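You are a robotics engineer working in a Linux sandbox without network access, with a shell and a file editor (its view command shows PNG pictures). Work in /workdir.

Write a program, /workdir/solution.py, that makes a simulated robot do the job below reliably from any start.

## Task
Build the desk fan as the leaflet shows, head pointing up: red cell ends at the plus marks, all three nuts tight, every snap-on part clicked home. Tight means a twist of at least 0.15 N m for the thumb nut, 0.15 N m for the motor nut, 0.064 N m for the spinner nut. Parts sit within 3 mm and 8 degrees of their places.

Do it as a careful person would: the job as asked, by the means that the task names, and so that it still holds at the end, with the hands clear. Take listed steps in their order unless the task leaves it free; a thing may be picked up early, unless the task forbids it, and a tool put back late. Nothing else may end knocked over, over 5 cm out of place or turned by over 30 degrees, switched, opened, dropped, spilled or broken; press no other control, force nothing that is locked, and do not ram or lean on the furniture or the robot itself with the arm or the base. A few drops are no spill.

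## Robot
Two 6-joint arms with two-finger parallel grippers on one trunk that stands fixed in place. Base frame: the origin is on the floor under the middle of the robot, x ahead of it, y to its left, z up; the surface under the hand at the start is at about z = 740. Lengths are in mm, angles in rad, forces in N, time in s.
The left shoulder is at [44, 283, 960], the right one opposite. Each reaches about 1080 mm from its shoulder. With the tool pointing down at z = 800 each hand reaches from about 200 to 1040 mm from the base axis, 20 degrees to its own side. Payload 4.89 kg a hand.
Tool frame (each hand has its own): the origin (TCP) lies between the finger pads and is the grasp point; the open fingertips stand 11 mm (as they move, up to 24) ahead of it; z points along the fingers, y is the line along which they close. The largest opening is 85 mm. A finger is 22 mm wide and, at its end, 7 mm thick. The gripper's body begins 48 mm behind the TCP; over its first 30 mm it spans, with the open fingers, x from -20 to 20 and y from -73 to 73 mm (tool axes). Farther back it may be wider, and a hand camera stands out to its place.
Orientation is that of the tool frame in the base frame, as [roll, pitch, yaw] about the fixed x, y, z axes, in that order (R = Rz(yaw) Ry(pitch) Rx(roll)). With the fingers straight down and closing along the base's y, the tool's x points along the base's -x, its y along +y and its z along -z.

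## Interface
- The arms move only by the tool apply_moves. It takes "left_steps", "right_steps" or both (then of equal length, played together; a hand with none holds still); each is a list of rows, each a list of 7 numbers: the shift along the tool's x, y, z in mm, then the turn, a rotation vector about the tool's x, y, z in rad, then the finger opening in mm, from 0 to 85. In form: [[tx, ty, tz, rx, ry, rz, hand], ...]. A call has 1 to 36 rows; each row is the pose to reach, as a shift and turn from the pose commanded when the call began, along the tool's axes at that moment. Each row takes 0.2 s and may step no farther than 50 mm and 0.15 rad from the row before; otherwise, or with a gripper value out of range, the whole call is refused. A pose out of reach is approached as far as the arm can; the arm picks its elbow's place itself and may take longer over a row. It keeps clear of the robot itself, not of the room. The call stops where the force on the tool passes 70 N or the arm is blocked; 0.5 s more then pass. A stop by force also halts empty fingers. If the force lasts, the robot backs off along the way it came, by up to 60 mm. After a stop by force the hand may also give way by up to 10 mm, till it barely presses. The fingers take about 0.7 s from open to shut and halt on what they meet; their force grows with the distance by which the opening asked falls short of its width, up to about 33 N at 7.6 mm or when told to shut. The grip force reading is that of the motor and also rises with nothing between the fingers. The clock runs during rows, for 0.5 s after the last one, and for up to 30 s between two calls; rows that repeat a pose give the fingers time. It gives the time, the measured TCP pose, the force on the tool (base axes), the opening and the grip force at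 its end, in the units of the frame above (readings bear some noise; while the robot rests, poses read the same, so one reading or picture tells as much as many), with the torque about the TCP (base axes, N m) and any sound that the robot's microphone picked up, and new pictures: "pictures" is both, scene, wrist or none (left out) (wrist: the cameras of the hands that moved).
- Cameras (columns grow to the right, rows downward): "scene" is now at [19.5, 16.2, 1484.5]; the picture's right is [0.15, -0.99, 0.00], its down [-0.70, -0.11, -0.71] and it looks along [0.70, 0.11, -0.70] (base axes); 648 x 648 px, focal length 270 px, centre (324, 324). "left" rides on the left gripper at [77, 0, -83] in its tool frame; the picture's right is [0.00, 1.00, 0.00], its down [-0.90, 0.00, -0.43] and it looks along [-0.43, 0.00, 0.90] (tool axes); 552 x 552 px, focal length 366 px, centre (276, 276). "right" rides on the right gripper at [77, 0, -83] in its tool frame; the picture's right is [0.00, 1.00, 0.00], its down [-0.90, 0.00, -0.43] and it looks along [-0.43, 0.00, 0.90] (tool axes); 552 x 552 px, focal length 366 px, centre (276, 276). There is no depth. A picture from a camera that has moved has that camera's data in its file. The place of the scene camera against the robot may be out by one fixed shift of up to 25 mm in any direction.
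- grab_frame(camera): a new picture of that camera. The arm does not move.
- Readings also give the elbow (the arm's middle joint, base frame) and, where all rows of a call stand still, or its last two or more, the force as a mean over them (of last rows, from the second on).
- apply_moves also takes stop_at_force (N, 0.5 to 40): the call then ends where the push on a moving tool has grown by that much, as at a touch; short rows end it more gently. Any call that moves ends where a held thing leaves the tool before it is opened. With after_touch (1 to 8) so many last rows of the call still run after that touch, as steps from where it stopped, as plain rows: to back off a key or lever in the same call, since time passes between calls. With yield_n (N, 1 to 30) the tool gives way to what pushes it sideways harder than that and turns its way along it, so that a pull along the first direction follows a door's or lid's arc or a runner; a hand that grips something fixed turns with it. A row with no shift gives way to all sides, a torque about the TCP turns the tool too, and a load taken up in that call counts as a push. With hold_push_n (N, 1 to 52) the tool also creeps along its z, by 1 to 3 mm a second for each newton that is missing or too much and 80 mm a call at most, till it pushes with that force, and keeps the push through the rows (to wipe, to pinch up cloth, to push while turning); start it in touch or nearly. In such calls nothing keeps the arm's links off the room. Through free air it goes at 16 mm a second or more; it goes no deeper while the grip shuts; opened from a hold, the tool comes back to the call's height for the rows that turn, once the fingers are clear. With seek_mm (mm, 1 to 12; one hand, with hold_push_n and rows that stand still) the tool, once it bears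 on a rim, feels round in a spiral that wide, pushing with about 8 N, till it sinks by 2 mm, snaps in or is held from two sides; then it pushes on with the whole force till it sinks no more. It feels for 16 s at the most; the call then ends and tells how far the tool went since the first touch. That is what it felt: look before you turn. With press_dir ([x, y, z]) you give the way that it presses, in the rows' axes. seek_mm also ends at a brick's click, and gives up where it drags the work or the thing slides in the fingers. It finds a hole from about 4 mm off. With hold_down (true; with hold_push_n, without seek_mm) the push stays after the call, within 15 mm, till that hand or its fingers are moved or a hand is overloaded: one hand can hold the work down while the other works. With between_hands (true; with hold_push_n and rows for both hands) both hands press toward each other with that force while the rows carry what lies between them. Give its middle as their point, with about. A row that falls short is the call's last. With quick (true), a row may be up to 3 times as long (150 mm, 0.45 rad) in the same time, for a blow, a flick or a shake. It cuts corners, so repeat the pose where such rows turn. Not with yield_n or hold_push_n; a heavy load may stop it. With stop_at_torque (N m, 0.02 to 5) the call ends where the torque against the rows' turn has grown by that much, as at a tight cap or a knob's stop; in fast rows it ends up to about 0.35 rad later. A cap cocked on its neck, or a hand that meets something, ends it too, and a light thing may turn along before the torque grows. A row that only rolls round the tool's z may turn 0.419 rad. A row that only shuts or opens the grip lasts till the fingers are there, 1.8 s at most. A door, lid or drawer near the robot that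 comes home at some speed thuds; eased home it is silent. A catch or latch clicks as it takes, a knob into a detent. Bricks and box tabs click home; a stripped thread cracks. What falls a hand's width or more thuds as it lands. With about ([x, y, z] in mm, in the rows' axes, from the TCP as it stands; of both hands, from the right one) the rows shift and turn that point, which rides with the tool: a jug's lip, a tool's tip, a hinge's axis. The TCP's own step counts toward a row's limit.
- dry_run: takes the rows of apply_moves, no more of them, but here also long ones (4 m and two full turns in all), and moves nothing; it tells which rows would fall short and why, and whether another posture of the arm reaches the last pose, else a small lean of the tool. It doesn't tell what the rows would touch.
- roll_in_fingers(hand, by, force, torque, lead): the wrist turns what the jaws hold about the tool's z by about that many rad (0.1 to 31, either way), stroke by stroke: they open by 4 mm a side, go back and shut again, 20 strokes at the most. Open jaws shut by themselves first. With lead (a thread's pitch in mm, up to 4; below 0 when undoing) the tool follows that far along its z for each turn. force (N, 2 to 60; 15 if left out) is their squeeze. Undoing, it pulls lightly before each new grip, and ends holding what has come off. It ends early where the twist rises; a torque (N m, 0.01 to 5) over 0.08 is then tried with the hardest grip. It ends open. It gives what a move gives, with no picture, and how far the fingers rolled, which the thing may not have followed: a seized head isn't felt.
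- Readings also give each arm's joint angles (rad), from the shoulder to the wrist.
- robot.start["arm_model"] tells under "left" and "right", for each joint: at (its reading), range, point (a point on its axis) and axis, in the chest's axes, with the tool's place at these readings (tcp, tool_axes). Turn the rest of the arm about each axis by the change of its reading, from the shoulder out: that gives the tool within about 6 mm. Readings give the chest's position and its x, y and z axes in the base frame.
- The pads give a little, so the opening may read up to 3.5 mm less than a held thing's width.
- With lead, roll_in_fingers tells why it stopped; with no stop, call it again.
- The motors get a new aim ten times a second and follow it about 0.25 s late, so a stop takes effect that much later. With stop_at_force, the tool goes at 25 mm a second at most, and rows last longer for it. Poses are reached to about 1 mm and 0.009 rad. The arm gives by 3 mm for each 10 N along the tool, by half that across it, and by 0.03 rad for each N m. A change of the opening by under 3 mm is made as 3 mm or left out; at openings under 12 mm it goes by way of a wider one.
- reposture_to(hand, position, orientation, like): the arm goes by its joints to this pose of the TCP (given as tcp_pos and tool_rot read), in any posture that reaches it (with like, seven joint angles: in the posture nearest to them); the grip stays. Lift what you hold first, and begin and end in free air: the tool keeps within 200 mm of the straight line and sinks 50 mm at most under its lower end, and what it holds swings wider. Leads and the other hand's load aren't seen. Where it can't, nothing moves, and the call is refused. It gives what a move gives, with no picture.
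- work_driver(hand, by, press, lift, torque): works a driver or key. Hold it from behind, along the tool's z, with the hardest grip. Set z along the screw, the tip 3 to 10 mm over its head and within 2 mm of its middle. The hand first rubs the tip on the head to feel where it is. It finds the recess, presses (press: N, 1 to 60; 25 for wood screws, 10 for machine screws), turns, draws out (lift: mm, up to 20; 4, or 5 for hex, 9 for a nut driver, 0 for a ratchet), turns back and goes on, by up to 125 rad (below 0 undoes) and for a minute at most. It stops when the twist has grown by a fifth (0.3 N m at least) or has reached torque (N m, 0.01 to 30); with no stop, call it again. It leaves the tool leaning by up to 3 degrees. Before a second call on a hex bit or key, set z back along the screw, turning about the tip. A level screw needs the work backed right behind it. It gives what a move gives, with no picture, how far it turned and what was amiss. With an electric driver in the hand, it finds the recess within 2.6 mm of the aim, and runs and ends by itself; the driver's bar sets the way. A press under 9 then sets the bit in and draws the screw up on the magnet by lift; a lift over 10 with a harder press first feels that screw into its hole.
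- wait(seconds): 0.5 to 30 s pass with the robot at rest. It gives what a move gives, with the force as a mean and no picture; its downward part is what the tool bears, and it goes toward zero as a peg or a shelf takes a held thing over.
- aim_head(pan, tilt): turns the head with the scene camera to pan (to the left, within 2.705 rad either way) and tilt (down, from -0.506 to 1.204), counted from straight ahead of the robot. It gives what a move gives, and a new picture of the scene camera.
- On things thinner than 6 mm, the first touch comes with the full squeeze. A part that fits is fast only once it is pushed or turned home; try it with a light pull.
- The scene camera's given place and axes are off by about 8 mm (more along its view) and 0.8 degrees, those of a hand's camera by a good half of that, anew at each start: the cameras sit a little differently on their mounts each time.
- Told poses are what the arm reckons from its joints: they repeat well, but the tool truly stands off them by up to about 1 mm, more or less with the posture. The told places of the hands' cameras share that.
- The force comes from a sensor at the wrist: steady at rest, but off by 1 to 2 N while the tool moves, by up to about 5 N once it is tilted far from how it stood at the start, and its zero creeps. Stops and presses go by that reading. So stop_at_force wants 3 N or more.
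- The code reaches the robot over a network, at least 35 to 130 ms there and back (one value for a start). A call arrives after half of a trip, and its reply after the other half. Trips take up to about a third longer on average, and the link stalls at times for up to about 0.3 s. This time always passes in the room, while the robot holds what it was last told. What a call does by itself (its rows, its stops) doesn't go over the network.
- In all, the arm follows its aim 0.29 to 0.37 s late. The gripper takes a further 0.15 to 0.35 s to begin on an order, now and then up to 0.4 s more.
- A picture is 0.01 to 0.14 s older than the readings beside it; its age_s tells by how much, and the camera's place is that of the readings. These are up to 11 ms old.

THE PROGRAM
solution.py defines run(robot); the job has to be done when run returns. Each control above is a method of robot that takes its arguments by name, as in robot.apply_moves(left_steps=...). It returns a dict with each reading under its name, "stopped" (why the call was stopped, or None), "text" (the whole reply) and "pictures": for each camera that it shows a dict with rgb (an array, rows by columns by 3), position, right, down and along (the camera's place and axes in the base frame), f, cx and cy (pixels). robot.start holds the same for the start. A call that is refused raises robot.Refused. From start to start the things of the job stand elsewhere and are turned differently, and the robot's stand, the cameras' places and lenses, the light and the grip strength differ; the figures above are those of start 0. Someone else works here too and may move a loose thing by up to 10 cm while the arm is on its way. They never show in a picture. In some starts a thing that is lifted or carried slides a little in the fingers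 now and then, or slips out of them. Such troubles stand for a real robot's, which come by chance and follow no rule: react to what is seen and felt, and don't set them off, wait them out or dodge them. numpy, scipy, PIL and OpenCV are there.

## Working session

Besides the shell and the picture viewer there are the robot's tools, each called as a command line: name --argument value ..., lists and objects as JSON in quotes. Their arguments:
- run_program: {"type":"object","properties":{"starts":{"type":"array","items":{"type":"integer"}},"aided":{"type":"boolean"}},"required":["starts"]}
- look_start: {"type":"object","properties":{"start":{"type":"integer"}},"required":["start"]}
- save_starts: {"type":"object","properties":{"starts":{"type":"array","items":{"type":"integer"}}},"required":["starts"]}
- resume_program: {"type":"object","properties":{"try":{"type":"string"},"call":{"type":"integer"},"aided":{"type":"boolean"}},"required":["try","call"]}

Start 0 reads:
t: 0.0
left_tcp_pos: [509.5, 234.4, 997.7]
left_tool_rot: [-3.141, 0.0, -3.138]
left_force: [0.0, 0.0, 0.0]
left_ft_torque: [0.0, 0.0, 0.0]
left_gripper_width: 85.2
left_gripper_force: 0.1
left_joint angles: [0.112, 0.007, 0.0, 1.943, 1.95, 1.571, 0.115]
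left_elbow: [62.0, 412.9, 1384.9]
right_tcp_pos: [567.7, -180.5, 989.9]
right_tool_rot: [3.14, 0.0, 3.142]
right_force: [0.0, 0.0, 0.0]
right_ft_torque: [0.0, 0.0, 0.0]
right_gripper_width: 85.2
right_gripper_force: 0.1
right_joint angles: [0.199, 0.192, 0.0, 1.758, 1.95, 1.569, 0.199]
right_elbow: [137.9, -397.0, 1376.8]
chest position: [-0.0, 0.2, 959.9]
chest axes: [[1.0, -0.0002, 0.0], [0.0002, 1.0, 0.0], [0.0, 0.0, 1.0]]
head pan, tilt: [0.152, 0.78]
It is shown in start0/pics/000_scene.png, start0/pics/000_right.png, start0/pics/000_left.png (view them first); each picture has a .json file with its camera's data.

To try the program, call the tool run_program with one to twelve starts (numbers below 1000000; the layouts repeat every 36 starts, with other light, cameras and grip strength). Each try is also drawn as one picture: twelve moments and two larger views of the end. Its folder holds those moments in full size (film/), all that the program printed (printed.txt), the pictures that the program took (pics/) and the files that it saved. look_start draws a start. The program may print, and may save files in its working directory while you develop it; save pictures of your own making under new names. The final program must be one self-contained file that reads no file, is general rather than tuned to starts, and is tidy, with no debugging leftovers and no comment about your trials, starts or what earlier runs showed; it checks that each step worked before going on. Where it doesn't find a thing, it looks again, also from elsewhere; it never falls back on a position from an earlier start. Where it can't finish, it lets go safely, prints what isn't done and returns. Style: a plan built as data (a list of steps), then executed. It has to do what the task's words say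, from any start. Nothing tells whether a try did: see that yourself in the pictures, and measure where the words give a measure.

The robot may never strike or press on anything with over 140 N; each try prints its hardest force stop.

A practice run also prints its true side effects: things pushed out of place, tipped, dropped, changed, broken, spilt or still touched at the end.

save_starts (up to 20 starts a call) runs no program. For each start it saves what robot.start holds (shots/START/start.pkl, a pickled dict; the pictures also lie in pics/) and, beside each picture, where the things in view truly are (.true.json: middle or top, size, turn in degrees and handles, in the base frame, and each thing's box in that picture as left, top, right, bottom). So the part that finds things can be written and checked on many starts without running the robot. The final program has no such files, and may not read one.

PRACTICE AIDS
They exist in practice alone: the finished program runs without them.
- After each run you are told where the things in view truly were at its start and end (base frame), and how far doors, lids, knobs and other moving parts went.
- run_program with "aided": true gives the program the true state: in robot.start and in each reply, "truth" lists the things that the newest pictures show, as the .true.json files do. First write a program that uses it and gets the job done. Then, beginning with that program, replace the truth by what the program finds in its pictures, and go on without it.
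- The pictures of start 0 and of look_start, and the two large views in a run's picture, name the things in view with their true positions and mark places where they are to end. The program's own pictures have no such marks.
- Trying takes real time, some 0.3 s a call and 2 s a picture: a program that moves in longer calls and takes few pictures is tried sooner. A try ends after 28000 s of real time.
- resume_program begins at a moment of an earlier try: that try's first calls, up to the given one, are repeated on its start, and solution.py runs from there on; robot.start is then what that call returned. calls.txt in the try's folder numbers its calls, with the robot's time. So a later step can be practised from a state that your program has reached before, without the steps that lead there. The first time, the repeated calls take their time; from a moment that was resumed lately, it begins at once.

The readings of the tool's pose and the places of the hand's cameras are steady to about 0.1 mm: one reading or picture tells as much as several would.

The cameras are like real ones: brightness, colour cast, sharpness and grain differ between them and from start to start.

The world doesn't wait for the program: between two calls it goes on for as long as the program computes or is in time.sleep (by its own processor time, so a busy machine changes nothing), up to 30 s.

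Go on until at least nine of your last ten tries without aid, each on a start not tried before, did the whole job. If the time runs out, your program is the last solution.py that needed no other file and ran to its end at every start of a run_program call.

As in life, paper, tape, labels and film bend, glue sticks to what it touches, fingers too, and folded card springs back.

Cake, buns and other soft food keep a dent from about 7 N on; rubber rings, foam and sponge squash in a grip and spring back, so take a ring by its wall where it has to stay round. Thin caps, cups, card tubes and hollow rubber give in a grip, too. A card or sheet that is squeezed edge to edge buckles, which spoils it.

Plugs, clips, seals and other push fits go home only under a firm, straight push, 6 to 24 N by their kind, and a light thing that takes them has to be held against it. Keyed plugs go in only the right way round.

```bash
cd /workdir; ls -laR . | head -50; for f in start0/pics/*.json; do echo $f; cat $f; echo; done; nproc; free -g; python3 -c "import numpy, scipy, cv2, PIL, sys; print(sys.version, numpy.__version__, scipy.__version__, cv2.__version__, PIL.__version__)"
```

```text
.:
total 16
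drwxr-xr-x  4 agent agent 4096 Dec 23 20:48 .
drwxr-xr-x 22 root  root  4096 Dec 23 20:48 ..
drwxr-xr-x  2 agent agent 4096 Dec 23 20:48 pics
drwxr-xr-x  3 agent agent 4096 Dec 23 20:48 start0

./pics:
total 8
drwxr-xr-x 2 agent agent 4096 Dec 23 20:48 .
drwxr-xr-x 4 agent agent 4096 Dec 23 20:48 ..

./start0:
total 12
drwxr-xr-x 3 agent agent 4096 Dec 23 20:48 .
drwxr-xr-x 4 agent agent 4096 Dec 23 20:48 ..
drwxr-xr-x 2 agent agent 4096 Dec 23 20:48 pics

./start0/pics:
total 1484
drwxr-xr-x 2 agent agent   4096 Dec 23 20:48 .
drwxr-xr-x 3 agent agent   4096 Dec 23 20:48 ..
-rw-r--r-- 1 agent agent    194 Jan  1  1970 000_left.json
-rw-r--r-- 1 agent agent 467639 Jan  1  1970 000_left.png
-rw-r--r-- 1 agent agent    191 Jan  1  1970 000_right.json
-rw-r--r-- 1 agent agent 439573 Jan  1  1970 000_right.png
-rw-r--r-- 1 agent agent    194 Jan  1  1970 000_scene.json
-rw-r--r-- 1 agent agent 584280 Jan  1  1970 000_scene.png
start0/pics/000_left.json
{"position": [432.4, 233.8, 1081.1], "right": [-0.0041, 1.0, -0.0001], "down": [0.9034, 0.0037, 0.4287], "along": [0.4287, 0.0017, -0.9034], "f": 366.0, "cx": 276.0, "cy": 276.0, "age_s": 0.089}
start0/pics/000_right.json
{"position": [491.4, -180.9, 1072.7], "right": [-0.0006, 1.0, 0.0011], "down": [0.9037, 0.0, 0.4283], "along": [0.4283, 0.0012, -0.9037], "f": 366.0, "cx": 276.0, "cy": 276.0, "age_s": 0.071}
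start0/pics/000_scene.json
{"position": [19.5, 16.2, 1484.5], "right": [0.1516, -0.9884, 0.0], "down": [-0.6956, -0.1067, -0.7105], "along": [0.7023, 0.1077, -0.7037], "f": 269.8, "cx": 324.0, "cy": 324.0, "age_s": 0.083}
2
               total        used        free      shared  buff/cache   available
Mem:               3           0           3           0           0           3
Swap:              0           0           0
3.13.15 (main, Aug  5 2026, 12:25:43) [GCC 15.3.0] 2.3.5 1.16.1 4.12.0 12.3.0
```

View /workdir/start0/pics/000_scene.png

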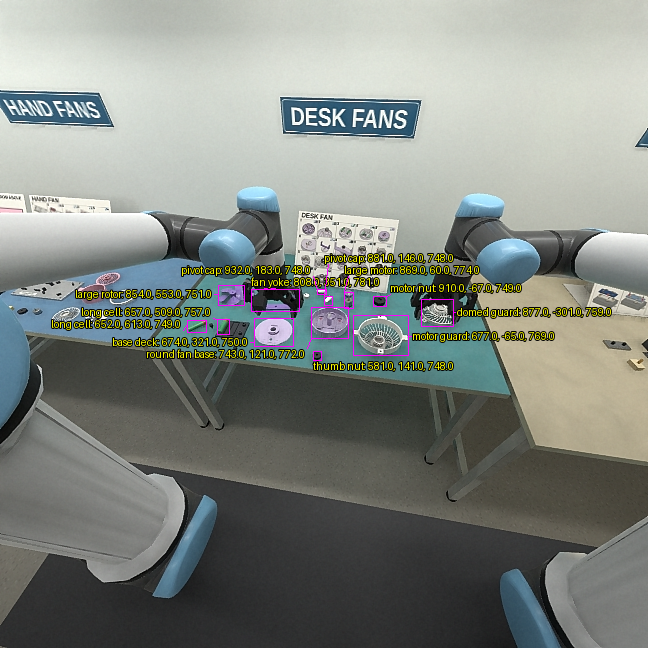

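View /workdir/start0/pics/000_right.png

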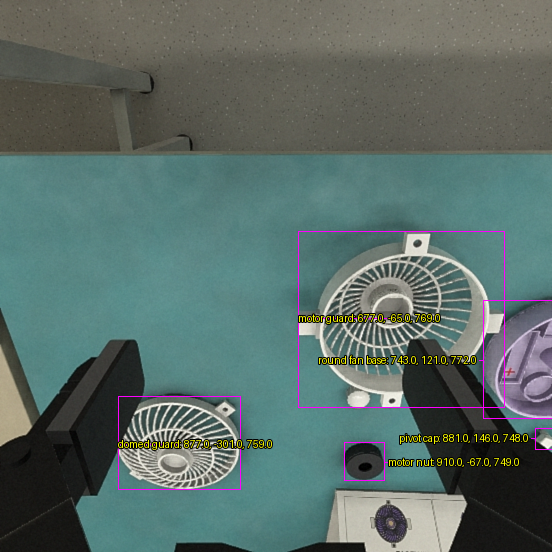

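View /workdir/start0/pics/000_left.png

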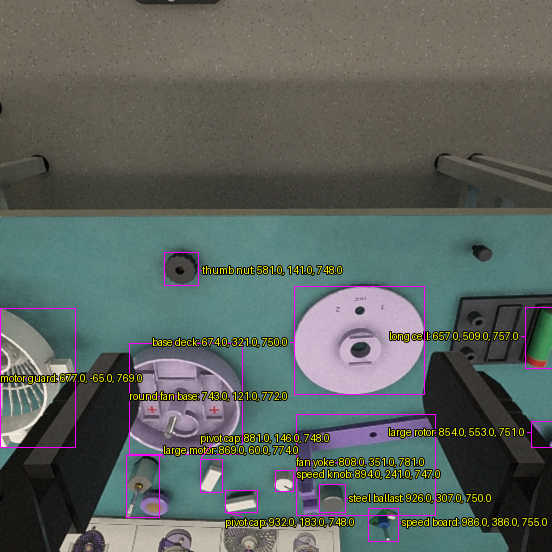

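save_starts --starts '[0,1,2,3,4,5,6,7,8,9,10,11,12,13,14,15,16,17,18,19]'

```text
shots/0: start.pkl, pics/000_scene.true.json, pics/000_right.true.json, pics/000_left.true.json
shots/1: start.pkl, pics/000_scene.true.json, pics/000_right.true.json, pics/000_left.true.json
shots/2: start.pkl, pics/000_scene.true.json, pics/000_right.true.json, pics/000_left.true.json
shots/3: start.pkl, pics/000_scene.true.json, pics/000_right.true.json, pics/000_left.true.json
shots/4: start.pkl, pics/000_scene.true.json, pics/000_right.true.json, pics/000_left.true.json
shots/5: start.pkl, pics/000_scene.true.json, pics/000_right.true.json, pics/000_left.true.json
shots/6: start.pkl, pics/000_scene.true.json, pics/000_right.true.json, pics/000_left.true.json
shots/7: start.pkl, pics/000_scene.true.json, pics/000_right.true.json, pics/000_left.true.json
shots/8: start.pkl, pics/000_scene.true.json, pics/000_right.true.json, pics/000_left.true.json
shots/9: start.pkl, pics/000_scene.true.json, pics/000_right.true.json, pics/000_left.true.json
shots/10: start.pkl, pics/000_scene.true.json, pics/000_right.true.json, pics/000_left.true.json
shots/11: start.pkl, pics/000_scene.true.json, pics/000_right.true.json, pics/000_left.true.json
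shots/12: start.pkl, pics/000_scene.true.json, pics/000_right.true.json, pics/000_left.true.json
shots/13: start.pkl, pics/000_scene.true.json, pics/000_right.true.json, pics/000_left.true.json
shots/14: start.pkl, pics/000_scene.true.json, pics/000_right.true.json, pics/000_left.true.json
shots/15: start.pkl, pics/000_scene.true.json, pics/000_right.true.json, pics/000_left.true.json
shots/16: start.pkl, pics/000_scene.true.json, pics/000_right.true.json, pics/000_left.true.json
shots/17: start.pkl, pics/000_scene.true.json, pics/000_right.true.json, pics/000_left.true.json
shots/18: start.pkl, pics/000_scene.true.json, pics/000_right.true.json, pics/000_left.true.json
shots/19: start.pkl, pics/000_scene.true.json, pics/000_right.true.json, pics/000_left.true.json
```

```bash
cd /workdir; ls -la shots/0 shots/0/pics; cat shots/0/pics/000_scene.true.json; echo; python3 -c "
import pickle,pprint
d=pickle.load(open('shots/0/start.pkl','rb'))
for k,v in d.items():
    if k=='pictures':
        for c,p in v.items(): print(c,{a:(b if a!='rgb' else b.shape) for a,b in p.items()})
    else: print(k, v)
"
```

```text
shots/0:
total 3036
drwxr-xr-x  3 agent agent    4096 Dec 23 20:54 .
drwxr-xr-x 22 agent agent    4096 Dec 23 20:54 ..
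drwxr-xr-x  2 agent agent    4096 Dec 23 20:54 pics
-rw-r--r--  1 agent agent 3092635 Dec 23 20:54 start.pkl

shots/0/pics:
total 1532
drwxr-xr-x 2 agent agent   4096 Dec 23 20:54 .
drwxr-xr-x 3 agent agent   4096 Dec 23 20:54 ..
-rw-r--r-- 1 agent agent    194 Jan  1  1970 000_left.json
-rw-r--r-- 1 agent agent 475219 Jan  1  1970 000_left.png
-rw-r--r-- 1 agent agent   2653 Jan  1  1970 000_left.true.json
-rw-r--r-- 1 agent agent    191 Jan  1  1970 000_right.json
-rw-r--r-- 1 agent agent 456016 Jan  1  1970 000_right.png
-rw-r--r-- 1 agent agent   2424 Jan  1  1970 000_right.true.json
-rw-r--r-- 1 agent agent    194 Jan  1  1970 000_scene.json
-rw-r--r-- 1 agent agent 596632 Jan  1  1970 000_scene.png
-rw-r--r-- 1 agent agent   2656 Jan  1  1970 000_scene.true.json
{"time_s": 0.0, "things": [{"name": "round fan base", "centre": [743.0, 121.0, 772.0], "size": [140.0, 140.0, 65.0], "yaw": -91.0, "tilt": 0, "foot_top_z": [740.0, 805.0], "box": [311, 307, 348, 338]}, {"name": "steel ballast", "centre": [926.0, 307.0, 750.0], "size": [32.0, 32.0, 20.0], "yaw": 124.0, "tilt": 0, "foot_top_z": [740.0, 760.0]}, {"name": "long cell", "centre": [657.0, 509.0, 757.0], "size": [65.0, 18.0, 18.0], "yaw": 2.0, "tilt": 0, "foot_top_z": [748.0, 766.0], "box": [217, 319, 229, 334]}, {"name": "long cell", "centre": [652.0, 613.0, 749.0], "size": [65.0, 18.0, 18.0], "yaw": -40.0, "tilt": 0, "foot_top_z": [740.0, 758.0], "box": [187, 320, 206, 332]}, {"name": "fan yoke", "centre": [808.0, 351.0, 781.0], "size": [188.0, 40.0, 82.0], "yaw": -79.0, "tilt": 0, "foot_top_z": [740.0, 822.0], "box": [251, 289, 299, 311]}, {"name": "motor guard", "centre": [677.0, -65.0, 769.0], "size": [186.0, 182.0, 58.0], "yaw": -89.0, "tilt": 0, "foot_top_z": [740.0, 798.0], "box": [353, 315, 408, 355]}, {"name":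 "large motor", "centre": [869.0, 60.0, 774.0], "size": [32.0, 24.0, 68.0], "yaw": 137.0, "tilt": 0, "foot_top_z": [740.0, 808.0], "box": [344, 292, 353, 308]}, {"name": "large rotor", "centre": [854.0, 553.0, 751.0], "size": [130.0, 128.0, 22.0], "yaw": -25.0, "tilt": 0, "foot_top_z": [740.0, 762.0], "box": [218, 285, 244, 305]}, {"name": "domed guard", "centre": [877.0, -301.0, 759.0], "size": [149.0, 182.0, 38.0], "yaw": 43.0, "tilt": 0, "foot_top_z": [740.0, 778.0], "box": [421, 299, 453, 326]}, {"name": "speed board", "centre": [986.0, 386.0, 755.0], "size": [40.0, 24.0, 31.0], "yaw": -32.0, "tilt": 0, "foot_top_z": [740.0, 771.0]}, {"name": "base deck", "centre": [674.0, 321.0, 750.0], "size": [138.0, 138.0, 20.0], "yaw": -86.0, "tilt": 0, "foot_top_z": [740.0, 761.0], "box": [254, 318, 293, 346]}, {"name": "speed knob", "centre": [894.0, 241.0, 747.0], "size": [24.0, 24.0, 14.0], "yaw": 141.0, "tilt": 0, "foot_top_z": [740.0, 754.0]}, {"name": "thumb nut", "centre": [581.0, 141.0, 748.0], "size": [29.0, 29.0, 16.0], "yaw": -31.0, "tilt": 0, "foot_top_z": [740.0, 756.0], "box": [313, 351, 321, 360]}, {"name": "pivot cap", "centre": [932.0, 183.0, 748.0], "size": [16.0, 41.0, 17.0], "yaw": -165.0, "tilt": 0, "foot_top_z": [740.0, 757.0], "box": [317, 289, 326, 294]}, {"name": "pivot cap", "centre": [881.0, 146.0, 748.0], "size": [16.0, 41.0, 17.0], "yaw": 66.0, "tilt": 0, "foot_top_z": [740.0, 757.0], "box": [324, 296, 332, 305]}, {"name": "motor nut", "centre": [910.0, -67.0, 749.0], "size": [48.0, 48.0, 17.0], "yaw": -150.0, "tilt": 0, "foot_top_z": [740.0, 757.0], "box": [373, 296, 386, 306]}]}
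stopped None
text t: 0.0
left_tcp_pos: [509.5, 234.4, 997.7]
left_tool_rot: [-3.141, 0.0, -3.138]
left_force: [0.0, 0.0, 0.0]
left_ft_torque: [0.0, 0.0, 0.0]
left_gripper_width: 85.2
left_gripper_force: 0.1
left_joint angles: [0.112, 0.007, 0.0, 1.943, 1.95, 1.571, 0.115]
left_elbow: [62.0, 412.9, 1384.9]
right_tcp_pos: [567.7, -180.5, 989.9]
right_tool_rot: [3.14, 0.0, 3.142]
right_force: [0.0, 0.0, 0.0]
right_ft_torque: [0.0, 0.0, 0.0]
right_gripper_width: 85.2
right_gripper_force: 0.1
right_joint angles: [0.199, 0.192, 0.0, 1.758, 1.95, 1.569, 0.199]
right_elbow: [137.9, -397.0, 1376.8]
chest position: [-0.0, 0.2, 959.9]
chest axes: [[1.0, -0.0002, 0.0], [0.0002, 1.0, 0.0], [0.0, 0.0, 1.0]]
head pan, tilt: [0.152, 0.78]
t 0.0
left_tcp_pos [509.5, 234.4, 997.7]
left_tool_rot [-3.141, 0.0, -3.138]
left_force [0.0, 0.0, 0.0]
left_ft_torque [0.0, 0.0, 0.0]
left_gripper_width 85.2
left_gripper_force 0.1
left_joint angles [0.112, 0.007, 0.0, 1.943, 1.95, 1.571, 0.115]
left_elbow [62.0, 412.9, 1384.9]
right_tcp_pos [567.7, -180.5, 989.9]
right_tool_rot [3.14, 0.0, 3.142]
right_force [0.0, 0.0, 0.0]
right_ft_torque [0.0, 0.0, 0.0]
right_gripper_width 85.2
right_gripper_force 0.1
right_joint angles [0.199, 0.192, 0.0, 1.758, 1.95, 1.569, 0.199]
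right_elbow [137.9, -397.0, 1376.8]
chest position [-0.0, 0.2, 959.9]
chest axes [[1.0, -0.0002, 0.0], [0.0002, 1.0, 0.0], [0.0, 0.0, 1.0]]
head pan, tilt [0.152, 0.78]
scene {'position': array([  19.5,   16.2, 1484.5]), 'right': array([ 0.1516, -0.9884,  0.    ]), 'down': array([-0.6956, -0.1067, -0.7105]), 'along': array([ 0.7023,  0.1077, -0.7037]), 'f': 269.8, 'cx': 324.0, 'cy': 324.0, 'age_s': 0.083, 'rgb': (648, 648, 3)}
right {'position': array([ 491.4, -180.9, 1072.7]), 'right': array([-6.0e-04,  1.0e+00,  1.1e-03]), 'down': array([0.9037, 0.    , 0.4283]), 'along': array([ 0.4283,  0.0012, -0.9037]), 'f': 366.0, 'cx': 276.0, 'cy': 276.0, 'age_s': 0.071, 'rgb': (552, 552, 3)}
left {'position': array([ 432.4,  233.8, 1081.1]), 'right': array([-4.1e-03,  1.0e+00, -1.0e-04]), 'down': array([0.9034, 0.0037, 0.4287]), 'along': array([ 0.4287,  0.0017, -0.9034]), 'f': 366.0, 'cx': 276.0, 'cy': 276.0, 'age_s': 0.089, 'rgb': (552, 552, 3)}
arm_model {'left': {'at': [0.11205, 0.00733, 0.0, 1.94273, 1.94988, 1.57027, 0.11554], 'range': [[-2.96706, 2.96706], [-1.65806, 1.95477], [0.0, 0.0], [0.03491, 2.86234], [-1.15192, 4.76475], [-2.96706, 2.96706], [-3.05433, 3.05433]], 'point': [[60.0, 420.0, 0.0], [44.6, 282.9, 0.0], [44.6, 282.9, 0.0], [62.3, 412.7, 425.0], [424.2, 372.0, 279.8], [410.0, 245.8, 279.8], [509.3, 234.5, 179.8]], 'axis': [[0.0, 0.0, -1.0], [0.1119, 0.9937, 0.0], [0.0, 0.0, 0.0], [0.1119, 0.9937, 0.0], [-0.1119, -0.9937, 0.0], [0.9937, -0.1119, -0.0002], [0.0003, 0.0006, 1.0]], 'slides': [False, False, False, False, False, False, False], 'tcp': [509.3, 234.4, 37.8], 'tool_axes': [[-1.0, -0.0035, 0.0003], [-0.0035, 1.0, -0.0006], [-0.0003, -0.0006, -1.0]]}, 'right': {'at': [0.19914, 0.19216, 0.0, 1.75842, 1.94988, 1.56975, 0.19897], 'range': [[-2.96706, 2.96706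], [-1.65806, 1.95477], [0.0, 0.0], [0.03491, 2.86234], [-1.15192, 4.76475], [-2.96706, 2.96706], [-3.05433, 3.05433]], 'point': [[60.0, -420.0, 0.0], [32.7, -284.7, 0.0], [32.7, -284.7, 0.0], [138.2, -397.1, 417.2], [495.1, -325.1, 271.9], [469.9, -200.6, 271.9], [567.9, -180.7, 171.8]], 'axis': [[0.0, 0.0, 1.0], [-0.1978, 0.9802, 0.0], [0.0, 0.0, 0.0], [-0.1978, 0.9802, 0.0], [0.1978, -0.9802, 0.0], [-0.9802, -0.1978, 0.0007], [-0.0009, 0.0009, -1.0]], 'slides': [False, False, False, False, False, False, False], 'tcp': [567.8, -180.6, 29.8], 'tool_axes': [[-1.0, -0.0001, 0.0009], [-0.0001, 1.0, 0.0009], [-0.0009, 0.0009, -1.0]]}}
```

```bash
cd /workdir; mkdir -p dev view; cat > dev/mont.py <<'E'
import sys
from PIL import Image, ImageDraw
def mont(files,out,cols=3,size=None,labels=None):
    ims=[Image.open(f).convert('RGB') if isinstance(f,str) else f for f in files]
    if size: ims=[i.resize((size,int(size*i.height/i.width)),Image.LANCZOS) for i in ims]
    w=max(i.width for i in ims);h=max(i.height for i in ims)
    rows=(len(ims)+cols-1)//cols
    M=Image.new('RGB',(w*cols,h*rows))
    d=ImageDraw.Draw(M)
    for k,i in enumerate(ims):
        M.paste(i,((k%cols)*w,(k//cols)*h))
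        t=labels[k] if labels else (files[k][-28:] if isinstance(files[k],str) else '')
        d.text(((k%cols)*w+3,(k//cols)*h+3),t,fill=(255,255,0))
    M.save(out)
if __name__=='__main__':
    mont(sys.argv[4:],sys.argv[1],int(sys.argv[2]),int(sys.argv[3]) or None)
E
python3 - <<'E'
import sys; sys.path.insert(0,'dev')
from mont import *
ims=[Image.open(f'shots/{s}/pics/000_scene.png').crop((144,180,504,420)).resize((720,480),Image.LANCZOS) for s in range(6)]
mont(ims,'view/a.png',2,labels=[str(s) for s in range(6)])
import json
for s in range(20):
    T={}
    for c in ['scene','left','right']:
        for t in json.load(open(f'shots/{s}/pics/000_{c}.true.json'))['things']:
            T[(t['name'],tuple(t['centre']))]=t
    print(s)
    if s<6:
      for k in sorted(T): t=T[k]; print('   ',t['name'],t['centre'],t['size'],t['yaw'],t['tilt'],t['foot_top_z'],{a:b for a,b in t.items() if a not in('name','centre','size','yaw','tilt','foot_top_z','box')})
E
```

```text
0
    base deck [674.0, 321.0, 750.0] [138.0, 138.0, 20.0] -86.0 0 [740.0, 761.0] {}
    domed guard [877.0, -301.0, 759.0] [149.0, 182.0, 38.0] 43.0 0 [740.0, 778.0] {}
    fan yoke [808.0, 351.0, 781.0] [188.0, 40.0, 82.0] -79.0 0 [740.0, 822.0] {}
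    large motor [869.0, 60.0, 774.0] [32.0, 24.0, 68.0] 137.0 0 [740.0, 808.0] {}
    large rotor [854.0, 553.0, 751.0] [130.0, 128.0, 22.0] -25.0 0 [740.0, 762.0] {}
    long cell [652.0, 613.0, 749.0] [65.0, 18.0, 18.0] -40.0 0 [740.0, 758.0] {}
    long cell [657.0, 509.0, 757.0] [65.0, 18.0, 18.0] 2.0 0 [748.0, 766.0] {}
    motor guard [677.0, -65.0, 769.0] [186.0, 182.0, 58.0] -89.0 0 [740.0, 798.0] {}
    motor nut [910.0, -67.0, 749.0] [48.0, 48.0, 17.0] -150.0 0 [740.0, 757.0] {}
    pivot cap [881.0, 146.0, 748.0] [16.0, 41.0, 17.0] 66.0 0 [740.0, 757.0] {}
    pivot cap [932.0, 183.0, 748.0] [16.0, 41.0, 17.0] -165.0 0 [740.0, 757.0] {}
    round fan base [743.0, 121.0, 772.0] [140.0, 140.0, 65.0] -91.0 0 [740.0, 805.0] {}
    speed board [986.0, 386.0, 755.0] [40.0, 24.0, 31.0] -32.0 0 [740.0, 771.0] {}
    speed knob [894.0, 241.0, 747.0] [24.0, 24.0, 14.0] 141.0 0 [740.0, 754.0] {}
    steel ballast [926.0, 307.0, 750.0] [32.0, 32.0, 20.0] 124.0 0 [740.0, 760.0] {}
    thumb nut [581.0, 141.0, 748.0] [29.0, 29.0, 16.0] -31.0 0 [740.0, 756.0] {}
1
    base deck [536.0, 380.0, 750.0] [138.0, 138.0, 20.0] -87.0 0 [740.0, 761.0] {}
    domed guard [822.0, -160.0, 759.0] [149.0, 182.0, 38.0] 7.0 0 [740.0, 778.0] {}
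    fan yoke [738.0, 446.0, 781.0] [188.0, 40.0, 82.0] 50.0 0 [740.0, 822.0] {}
    large motor [648.0, -167.0, 774.0] [32.0, 24.0, 68.0] 69.0 0 [740.0, 808.0] {}
    large rotor [855.0, 638.0, 751.0] [130.0, 128.0, 22.0] -83.0 0 [740.0, 762.0] {}
    long cell [552.0, 613.0, 749.0] [65.0, 18.0, 18.0] 0.0 0 [740.0, 758.0] {}
    long cell [593.0, 697.0, 749.0] [65.0, 18.0, 18.0] 115.0 0 [740.0, 758.0] {}
    motor guard [575.0, -11.0, 769.0] [186.0, 182.0, 58.0] -96.0 0 [740.0, 798.0] {}
    motor nut [722.0, -21.0, 749.0] [48.0, 48.0, 17.0] -91.0 0 [740.0, 757.0] {}
    pivot cap [786.0, 147.0, 748.0] [16.0, 41.0, 17.0] -121.0 0 [740.0, 757.0] {}
    pivot cap [811.0, 195.0, 748.0] [16.0, 41.0, 17.0] -97.0 0 [740.0, 757.0] {}
    round fan base [639.0, 186.0, 772.0] [140.0, 140.0, 65.0] -85.0 0 [740.0, 805.0] {}
    speed board [816.0, 311.0, 755.0] [40.0, 24.0, 31.0] 60.0 0 [740.0, 771.0] {}
    spinner nut [574.0, -215.0, 748.0] [25.0, 26.0, 17.0] 88.0 0 [740.0, 757.0] {}
    steel ballast [501.0, 255.0, 750.0] [32.0, 32.0, 20.0] 112.0 0 [740.0, 760.0] {}
    thumb nut [507.0, 155.0, 748.0] [29.0, 29.0, 16.0] 57.0 0 [740.0, 756.0] {}
2
    base deck [631.0, 169.0, 750.0] [138.0, 138.0, 20.0] 87.0 0 [740.0, 761.0] {}
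    domed guard [803.0, -501.0, 759.0] [149.0, 182.0, 38.0] 69.0 0 [740.0, 778.0] {}
    fan yoke [748.0, 209.0, 781.0] [188.0, 40.0, 82.0] -85.0 0 [740.0, 822.0] {}
    large motor [807.0, -183.0, 774.0] [32.0, 24.0, 68.0] -143.0 0 [740.0, 808.0] {}
    large rotor [919.0, 409.0, 751.0] [130.0, 128.0, 22.0] 86.0 0 [740.0, 762.0] {}
    long cell [599.0, 456.0, 749.0] [65.0, 18.0, 18.0] -178.0 0 [740.0, 758.0] {}
    long cell [737.0, 435.0, 749.0] [65.0, 18.0, 18.0] 25.0 0 [740.0, 758.0] {}
    motor guard [673.0, -222.0, 769.0] [186.0, 182.0, 58.0] -88.0 0 [740.0, 798.0] {}
    motor nut [888.0, -267.0, 749.0] [48.0, 48.0, 17.0] -156.0 0 [740.0, 757.0] {}
    pivot cap [901.0, 144.0, 748.0] [16.0, 41.0, 17.0] 23.0 0 [740.0, 757.0] {}
    pivot cap [930.0, 84.0, 748.0] [16.0, 41.0, 17.0] -25.0 0 [740.0, 757.0] {}
    round fan base [708.0, -30.0, 772.0] [140.0, 140.0, 65.0] -91.0 0 [740.0, 805.0] {}
    speed board [883.0, -34.0, 755.0] [40.0, 24.0, 31.0] -41.0 0 [740.0, 771.0] {}
    speed knob [877.0, 247.0, 747.0] [24.0, 24.0, 14.0] 19.0 0 [740.0, 754.0] {}
    steel ballast [810.0, 146.0, 750.0] [32.0, 32.0, 20.0] -106.0 0 [740.0, 760.0] {}
    thumb nut [583.0, 51.0, 748.0] [29.0, 29.0, 16.0] -45.0 0 [740.0, 756.0] {}
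3
    base deck [648.0, 216.0, 750.0] [138.0, 138.0, 20.0] -86.0 0 [740.0, 761.0] {}
    domed guard [853.0, -406.0, 759.0] [149.0, 182.0, 38.0] -101.0 0 [740.0, 778.0] {}
    fan yoke [777.0, 219.0, 781.0] [188.0, 40.0, 82.0] -88.0 0 [740.0, 822.0] {}
    large motor [846.0, 103.0, 774.0] [32.0, 24.0, 68.0] 22.0 0 [740.0, 808.0] {}
    large rotor [829.0, 448.0, 751.0] [130.0, 128.0, 22.0] -87.0 0 [740.0, 762.0] {}
    long cell [612.0, 552.0, 749.0] [65.0, 18.0, 18.0] 144.0 0 [740.0, 758.0] {}
    long cell [693.0, 486.0, 749.0] [65.0, 18.0, 18.0] -98.0 0 [740.0, 758.0] {}
    motor guard [668.0, -173.0, 769.0] [186.0, 182.0, 58.0] -90.0 0 [740.0, 798.0] {}
    motor nut [834.0, -118.0, 749.0] [48.0, 48.0, 17.0] -6.0 0 [740.0, 757.0] {}
    pivot cap [866.0, -229.0, 748.0] [16.0, 41.0, 17.0] -153.0 0 [740.0, 757.0] {}
    pivot cap [876.0, 205.0, 748.0] [16.0, 41.0, 17.0] 56.0 0 [740.0, 757.0] {}
    round fan base [723.0, 22.0, 772.0] [140.0, 140.0, 65.0] -96.0 0 [740.0, 805.0] {}
    speed board [932.0, 25.0, 755.0] [40.0, 24.0, 31.0] -66.0 0 [740.0, 771.0] {}
    speed knob [941.0, 297.0, 747.0] [24.0, 24.0, 14.0] -5.0 0 [740.0, 754.0] {}
    steel ballast [585.0, 93.0, 750.0] [32.0, 32.0, 20.0] -92.0 0 [740.0, 760.0] {}
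    thumb nut [598.0, -38.0, 748.0] [29.0, 29.0, 16.0] -137.0 0 [740.0, 756.0] {}
4
    base deck [547.0, 299.0, 750.0] [138.0, 138.0, 20.0] -89.0 0 [740.0, 761.0] {}
    domed guard [689.0, -241.0, 759.0] [149.0, 182.0, 38.0] -94.0 0 [740.0, 778.0] {}
    fan yoke [756.0, 434.0, 781.0] [188.0, 40.0, 82.0] 179.0 0 [740.0, 822.0] {}
    large motor [732.0, 155.0, 774.0] [32.0, 24.0, 68.0] -16.0 0 [740.0, 808.0] {}
    large rotor [806.0, 569.0, 751.0] [130.0, 128.0, 22.0] 106.0 0 [740.0, 762.0] {}
    long cell [452.0, 423.0, 749.0] [65.0, 18.0, 18.0] 139.0 108 [738.0, 761.0] {}
    long cell [597.0, 578.0, 749.0] [65.0, 18.0, 18.0] 99.0 0 [740.0, 758.0] {}
    motor guard [570.0, -73.0, 769.0] [186.0, 182.0, 58.0] -89.0 0 [740.0, 798.0] {}
    motor nut [730.0, -39.0, 749.0] [48.0, 48.0, 17.0] -94.0 0 [740.0, 757.0] {}
    pivot cap [752.0, 91.0, 748.0] [16.0, 41.0, 17.0] 66.0 0 [740.0, 757.0] {}
    pivot cap [802.0, -9.0, 748.0] [16.0, 41.0, 17.0] -46.0 0 [740.0, 757.0] {}
    round fan base [591.0, 130.0, 772.0] [140.0, 140.0, 65.0] -93.0 0 [740.0, 805.0] {}
    speed board [616.0, 503.0, 755.0] [40.0, 24.0, 31.0] -94.0 0 [740.0, 771.0] {}
    speed knob [786.0, 191.0, 747.0] [24.0, 24.0, 14.0] -102.0 0 [740.0, 754.0] {}
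    steel ballast [474.0, 156.0, 750.0] [32.0, 32.0, 20.0] 11.0 0 [740.0, 760.0] {}
    thumb nut [472.0, 96.0, 748.0] [29.0, 29.0, 16.0] -33.0 0 [740.0, 756.0] {}
5
    base deck [599.0, 325.0, 750.0] [138.0, 138.0, 20.0] 75.0 0 [740.0, 761.0] {}
    domed guard [768.0, -295.0, 759.0] [149.0, 182.0, 38.0] -73.0 0 [740.0, 778.0] {}
    fan yoke [772.0, 329.0, 781.0] [188.0, 40.0, 82.0] -68.0 0 [740.0, 822.0] {}
    large motor [836.0, -140.0, 774.0] [32.0, 24.0, 68.0] 57.0 0 [740.0, 808.0] {}
    large rotor [809.0, 510.0, 751.0] [130.0, 128.0, 22.0] -91.0 0 [740.0, 762.0] {}
    long cell [576.0, 466.0, 749.0] [65.0, 18.0, 18.0] 91.0 0 [740.0, 758.0] {}
    long cell [641.0, 579.0, 749.0] [65.0, 18.0, 18.0] 118.0 0 [740.0, 758.0] {}
    motor guard [682.0, -61.0, 769.0] [186.0, 182.0, 58.0] -87.0 0 [740.0, 798.0] {}
    motor nut [869.0, -32.0, 749.0] [48.0, 48.0, 17.0] 155.0 0 [740.0, 757.0] {}
    pivot cap [914.0, 270.0, 748.0] [16.0, 41.0, 17.0] -126.0 0 [740.0, 757.0] {}
    pivot cap [934.0, -38.0, 748.0] [16.0, 41.0, 17.0] -171.0 0 [740.0, 757.0] {}
    round fan base [747.0, 137.0, 772.0] [140.0, 140.0, 65.0] -87.0 0 [740.0, 805.0] {}
    speed board [968.0, 351.0, 755.0] [40.0, 24.0, 31.0] 12.0 0 [740.0, 771.0] {}
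    speed knob [861.0, 193.0, 747.0] [24.0, 24.0, 14.0] -161.0 0 [740.0, 754.0] {}
    steel ballast [611.0, 204.0, 750.0] [32.0, 32.0, 20.0] -24.0 0 [740.0, 760.0] {}
    thumb nut [583.0, 94.0, 748.0] [29.0, 29.0, 16.0] 36.0 0 [740.0, 756.0] {}
6
7
8
9
10
11
12
13
14
15
16
17
18
19
```

View /workdir/view/a.png

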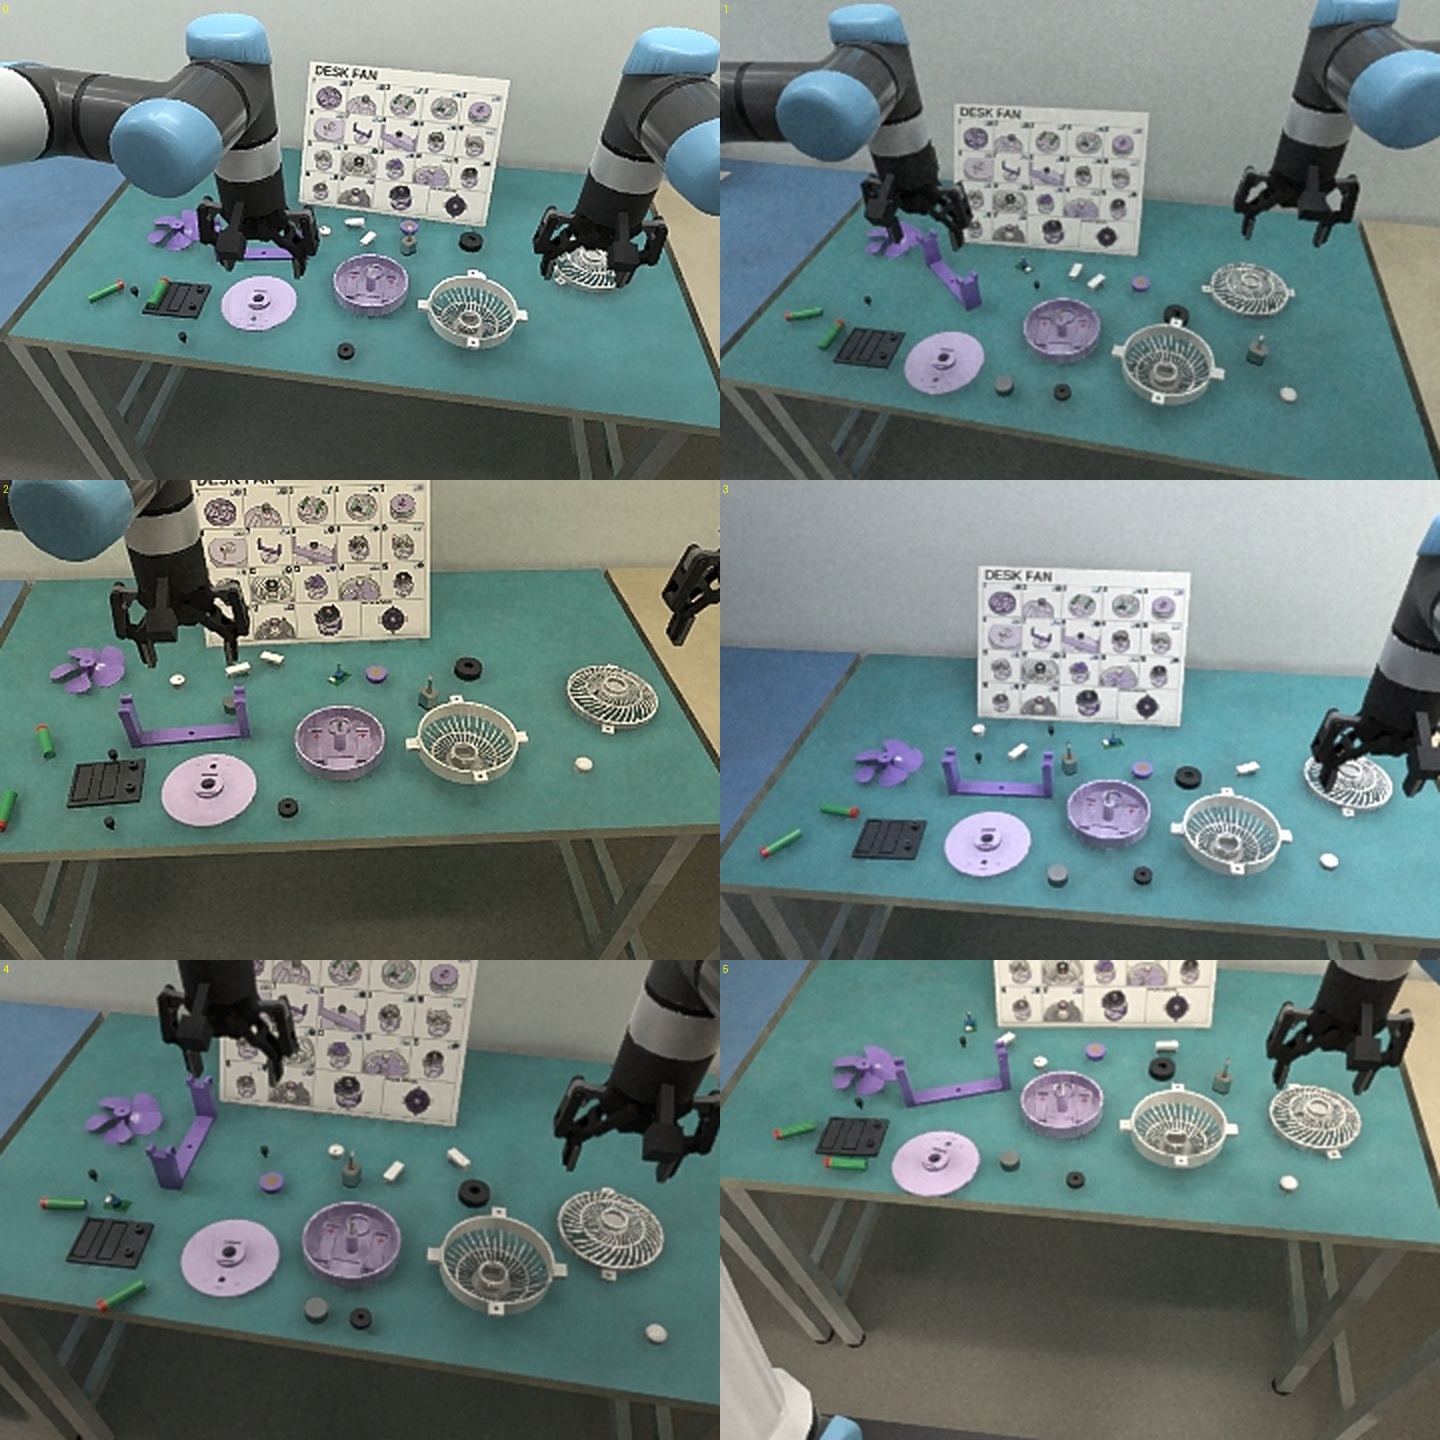

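```bash
cd /workdir; cat > dev/base.py <<'E'
import numpy as np, math, os, pickle, json
from scipy.spatial.transform import Rotation as Rot
np.set_printoptions(precision=2, suppress=True, linewidth=160)
CAM_P=np.array([77.,0,-83]); 
def down(yaw=0.0):
    return Rot.from_euler('z',yaw).as_matrix()@np.diag([-1.,1,-1])
def rv(v): return Rot.from_rotvec(v).as_matrix()
class Bot:
    def __init__(s,robot):
        s.r=robot; s.last=robot.start; s.cmd={}; s.open={}
        for h in('left','right'):
            s.sync(h); s.open[h]=min(85,s.last[h+'_gripper_width'])
    def pose(s,h): return np.array(s.last[h+'_tcp_pos'],float),Rot.from_euler('xyz',s.last[h+'_tool_rot']).as_matrix()
    def sync(s,h): s.cmd[h]=s.pose(h)
    def go(s,h,p=None,R=None,w=None,step=45,rstep=0.14,**kw):
        p0,R0=s.cmd[h]
        p=p0 if p is None else np.array(p,float); R=R0 if R is None else R
        w=s.open[h] if w is None else w
        d=R0.T@(p-p0); r=Rot.from_matrix(R0.T@R).as_rotvec()
        n=max(1,int(np.ceil(max(np.linalg.norm(d)/step,np.linalg.norm(r)/rstep))))
        if n>36:
            s.go(h,(p0+p)/2,R0@rv(r/2),w,step,rstep); return s.go(h,p,R,w,step,rstep,**kw)
        rows=[[*map(float,d*k/n),*map(float,r*k/n),float(w)] for k in range(1,n+1)]
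        s.last=s.r.apply_moves(**{h+'_steps':rows},**kw); s.open[h]=w
        s.cmd[h]=(p,R)
        if s.last['stopped']:
            print('stopped',s.last['stopped']); s.sync(h)
        return s.last
    def look(s,h,target,dist,along,rightdir):
        along=np.array(along,float); along/=np.linalg.norm(along)
        right=np.array(rightdir,float); right-=along*(right@along); right/=np.linalg.norm(right)
        dn=np.cross(along,right)
        a=math.atan2(.4287,.9034)
        C=np.array([[0,1,0],[-math.cos(a),0,-math.sin(a)],[-math.sin(a),0,math.cos(a)]]).T
        R=np.array([right,dn,along]).T@C.T
        p=np.array(target)-along*dist-R@CAM_P
        s.go(h,p,R)
        return s.snap(h)
    def snap(s,h):
        r=s.r.grab_frame(camera=h); return r['pictures'][h]
def ray(pic,u,v):
    return np.array(pic['along'])+np.array(pic['right'])*(u-pic['cx'])/pic['f']+np.array(pic['down'])*(v-pic['cy'])/pic['f']
def hit(pic,u,v,z):
    d=ray(pic,u,v); p=np.array(pic['position']); return p+d*(z-p[2])/d[2]
def proj(pic,P):
    d=np.array(P,float)-np.array(pic['position']); z=d@np.array(pic['along'])
    return np.stack([pic['cx']+pic['f']*(d@np.array(pic['right']))/z,pic['cy']+pic['f']*(d@np.array(pic['down']))/z],-1)
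E
python3 - <<'E'
import sys; sys.path.insert(0,'dev')
from base import *
d=pickle.load(open('shots/3/start.pkl','rb'))
p=d['pictures']['scene']
f=lambda x,y:(144+(x-720)/2,180+(y-480)/2)
for q in [(977,718),(1181,726)]: print(hit(p,*f(*q),740))
for q in [(979,566),(1190,573)]:
  for z in(940,980,1020): print(hit(p,*f(*q),z))
print(d['left_tcp_pos'],d['right_tcp_pos'])
E
```

```text
[1006.4   319.35  740.  ]
[1018.24 -107.98  740.  ]
[1311.78  360.16  940.  ]
[1218.23  334.73  980.  ]
[1124.68  309.31 1020.  ]
[1317.56 -115.73  940.  ]
[1223.59 -106.58  980.  ]
[1129.62  -97.43 1020.  ]
[414.1, 564.9, 1113.5] [542.2, -280.7, 1016.1]
```

```bash
cd /workdir; cat dev/base.py > solution.py; cat >> solution.py <<'E'
def run(robot):
    print(os.getcwd(), os.path.exists('/workdir/dev/base.py'), [a for a in dir(robot) if not a.startswith('__')])
    b=Bot(robot)
    print(json.dumps(robot.start.get('truth'))[:600])
    b.go('left',[600,300,1100],down())
    al=np.array([0.955,0,-0.29])
    for z in (975,905,845):
        for y in (245,105,-35):
            x=1012+(z-740)*0.31
            b.look('left',[x,y,z],165,al,[0,1,0])
            print(b.last['left_tcp_pos'],b.last['t'])
    print(b.last['text'])
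E
```

```text
(no output)
```

run_program --starts '[3]' --aided true

```text
start 3: the program ran to its end; ended at 20 s after 19 calls; force stops 0; side effects: none; picture: runs/002_start3/film.png
truly, at the start (base frame, mm): round fan base middle [723.0, 22.0, 772.0], turned -96.0 degrees; steel ballast middle [585.0, 93.0, 750.0], turned -92.0 degrees; long cell middle [612.0, 552.0, 749.0], turned 144.0 degrees; long cell middle [693.0, 486.0, 749.0], turned -98.0 degrees; fan yoke middle [777.0, 219.0, 781.0], turned -88.0 degrees; motor guard middle [668.0, -173.0, 769.0], turned -90.0 degrees; large motor middle [846.0, 103.0, 774.0], turned 22.0 degrees; large rotor middle [829.0, 448.0, 751.0], turned -87.0 degrees; domed guard middle [853.0, -406.0, 759.0], turned -101.0 degrees; speed board middle [932.0, 25.0, 755.0], turned -66.0 degrees; base deck middle [648.0, 216.0, 750.0], turned -86.0 degrees; speed knob middle [941.0, 297.0, 747.0], turned -5.0 degrees; thumb nut middle [598.0, -38.0, 748.0], turned -137.0 degrees; pivot cap middle [876.0, 205.0, 748.0], turned 56.0 degrees; pivot cap middle [866.0, -229.0, 748.0], turned -153.0 degrees; motor nut middle [834.0, -118.0, 749.0], turned -6.0 degrees
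truly, at the end (base frame, mm): round fan base middle [723.0, 22.0, 772.0], turned -96.0 degrees; steel ballast middle [585.0, 93.0, 750.0], turned -92.0 degrees; long cell middle [612.0, 552.0, 749.0], turned 144.0 degrees; fan yoke middle [777.0, 219.0, 781.0], turned -88.0 degrees; motor guard middle [668.0, -173.0, 769.0], turned -90.0 degrees; large motor middle [846.0, 103.0, 774.0], turned 22.0 degrees; domed guard middle [853.0, -406.0, 759.0], turned -101.0 degrees; speed board middle [932.0, 25.0, 755.0], turned -66.0 degrees; base deck middle [648.0, 216.0, 750.0], turned -86.0 degrees; thumb nut middle [598.0, -38.0, 748.0], turned -137.0 degrees; pivot cap middle [876.0, 205.0, 748.0], turned 56.0 degrees; pivot cap middle [866.0, -229.0, 748.0], turned -153.0 degrees; motor nut middle [834.0, -118.0, 749.0], turned -6.0 degrees; spinner nut middle [655.0, -331.0, 748.0], turned 165.0 degrees; hub plug middle [845.0, -34.0, 748.0], turned -131.0 degrees; leaflet middle [1092.0, 102.0, 873.0], turned -89.0 degrees
/workdir/runs/002_start3 True ['Refused', '_answer', '_n', 'start']
[{"name": "round fan base", "centre": [723.0, 22.0, 772.0], "size": [140.0, 140.0, 65.0], "yaw": -96.0, "tilt": 0, "foot_top_z": [740.0, 805.0]}, {"name": "steel ballast", "centre": [585.0, 93.0, 750.0], "size": [32.0, 32.0, 20.0], "yaw": -92.0, "tilt": 0, "foot_top_z": [740.0, 760.0]}, {"name": "long cell", "centre": [612.0, 552.0, 749.0], "size": [65.0, 18.0, 18.0], "yaw": 144.0, "tilt": 0, "foot_top_z": [740.0, 758.0]}, {"name": "long cell", "centre": [693.0, 486.0, 749.0], "size": [65.0, 18.0, 18.0], "yaw": -98.0, "tilt": 0, "foot_top_z": [740.0, 758.0]}, {"name": "fan yoke", "centre": [77
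[1039.6, 245.1, 1023.6] 5.4
[1039.8, 104.8, 1023.3] 7.0
[1038.1, 47.3, 1022.6] 8.5
[1017.1, 327.7, 953.2] 10.8
[1017.1, 188.2, 953.2] 12.4
[1016.4, 47.1, 952.4] 14.2
[998.5, 327.9, 893.0] 16.4
[998.1, 187.2, 893.2] 17.9
[998.2, 48.1, 892.8] 19.5
t: 19.5
left_tcp_pos: [998.2, 48.1, 892.8]
left_tool_rot: [3.14, 0.836, 3.142]
left_force: [-1.2, 0.7, 0.3]
left_ft_torque: [-0.11, -0.07, -0.06]
left_gripper_width: 85.3
left_gripper_force: 0.1
left_joint angles: [0.297, 1.201, 0.0, 0.71, 2.724, 1.791, 0.202]
left_elbow: [437.0, 297.1, 1113.9]
right_tcp_pos: [542.2, -280.7, 1016.2]
right_tool_rot: [3.141, 0.0, -3.141]
right_force: [-0.5, 0.2, 0.1]
right_ft_torque: [-0.03, -0.05, 0.0]
right_gripper_width: 85.3
right_gripper_force: 0.0
right_joint angles: [0.01, 0.03, 0.0, 1.869, 1.901, 1.571, 0.01]
right_elbow: [73.1, -413.0, 1384.9]
left joints allow a turn about the tool's z of: [3.142, -2.793]
chest position: [-0.2, -0.1, 960.1]
chest axes: [[1.0, -0.0001, 0.0], [0.0001, 1.0, 0.0001], [0.0, -0.0001, 1.0]]
head pan, tilt: [0.093, 0.724]
```

```bash
cd /workdir; ls runs/002_start3 runs/002_start3/pics; cat runs/002_start3/calls.txt | head -30; python3 - <<'E'
import sys,glob; sys.path.insert(0,'dev')
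from mont import *
fs=sorted(glob.glob('runs/002_start3/pics/*left.png'))
print(fs)
mont([Image.open(f).rotate(180) for f in fs[-9:]],'view/a.png',3)
E
```

```text
runs/002_start3:
calls.txt
film
film.png
pics
printed.txt
solution.py

runs/002_start3/pics:
000_left.json
000_left.png
000_right.json
000_right.png
000_scene.json
000_scene.png
004_left.json
004_left.png
006_left.json
006_left.png
008_left.json
008_left.png
011_left.json
011_left.png
013_left.json
013_left.png
015_left.json
015_left.png
018_left.json
018_left.png
020_left.json
020_left.png
022_left.json
022_left.png
1 2.5 s apply_moves
2 5.4 s apply_moves
3 5.5 s grab_frame
4 7.0 s apply_moves
5 7.1 s grab_frame
6 8.5 s apply_moves
7 8.6 s grab_frame
8 10.8 s apply_moves
9 10.9 s grab_frame
10 12.4 s apply_moves
11 12.5 s grab_frame
12 14.2 s apply_moves
13 14.2 s grab_frame
14 16.4 s apply_moves
15 16.4 s grab_frame
16 17.9 s apply_moves
17 18.0 s grab_frame
18 19.5 s apply_moves
19 19.6 s grab_frame
['runs/002_start3/pics/000_left.png', 'runs/002_start3/pics/004_left.png', 'runs/002_start3/pics/006_left.png', 'runs/002_start3/pics/008_left.png', 'runs/002_start3/pics/011_left.png', 'runs/002_start3/pics/013_left.png', 'runs/002_start3/pics/015_left.png', 'runs/002_start3/pics/018_left.png', 'runs/002_start3/pics/020_left.png', 'runs/002_start3/pics/022_left.png']
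```

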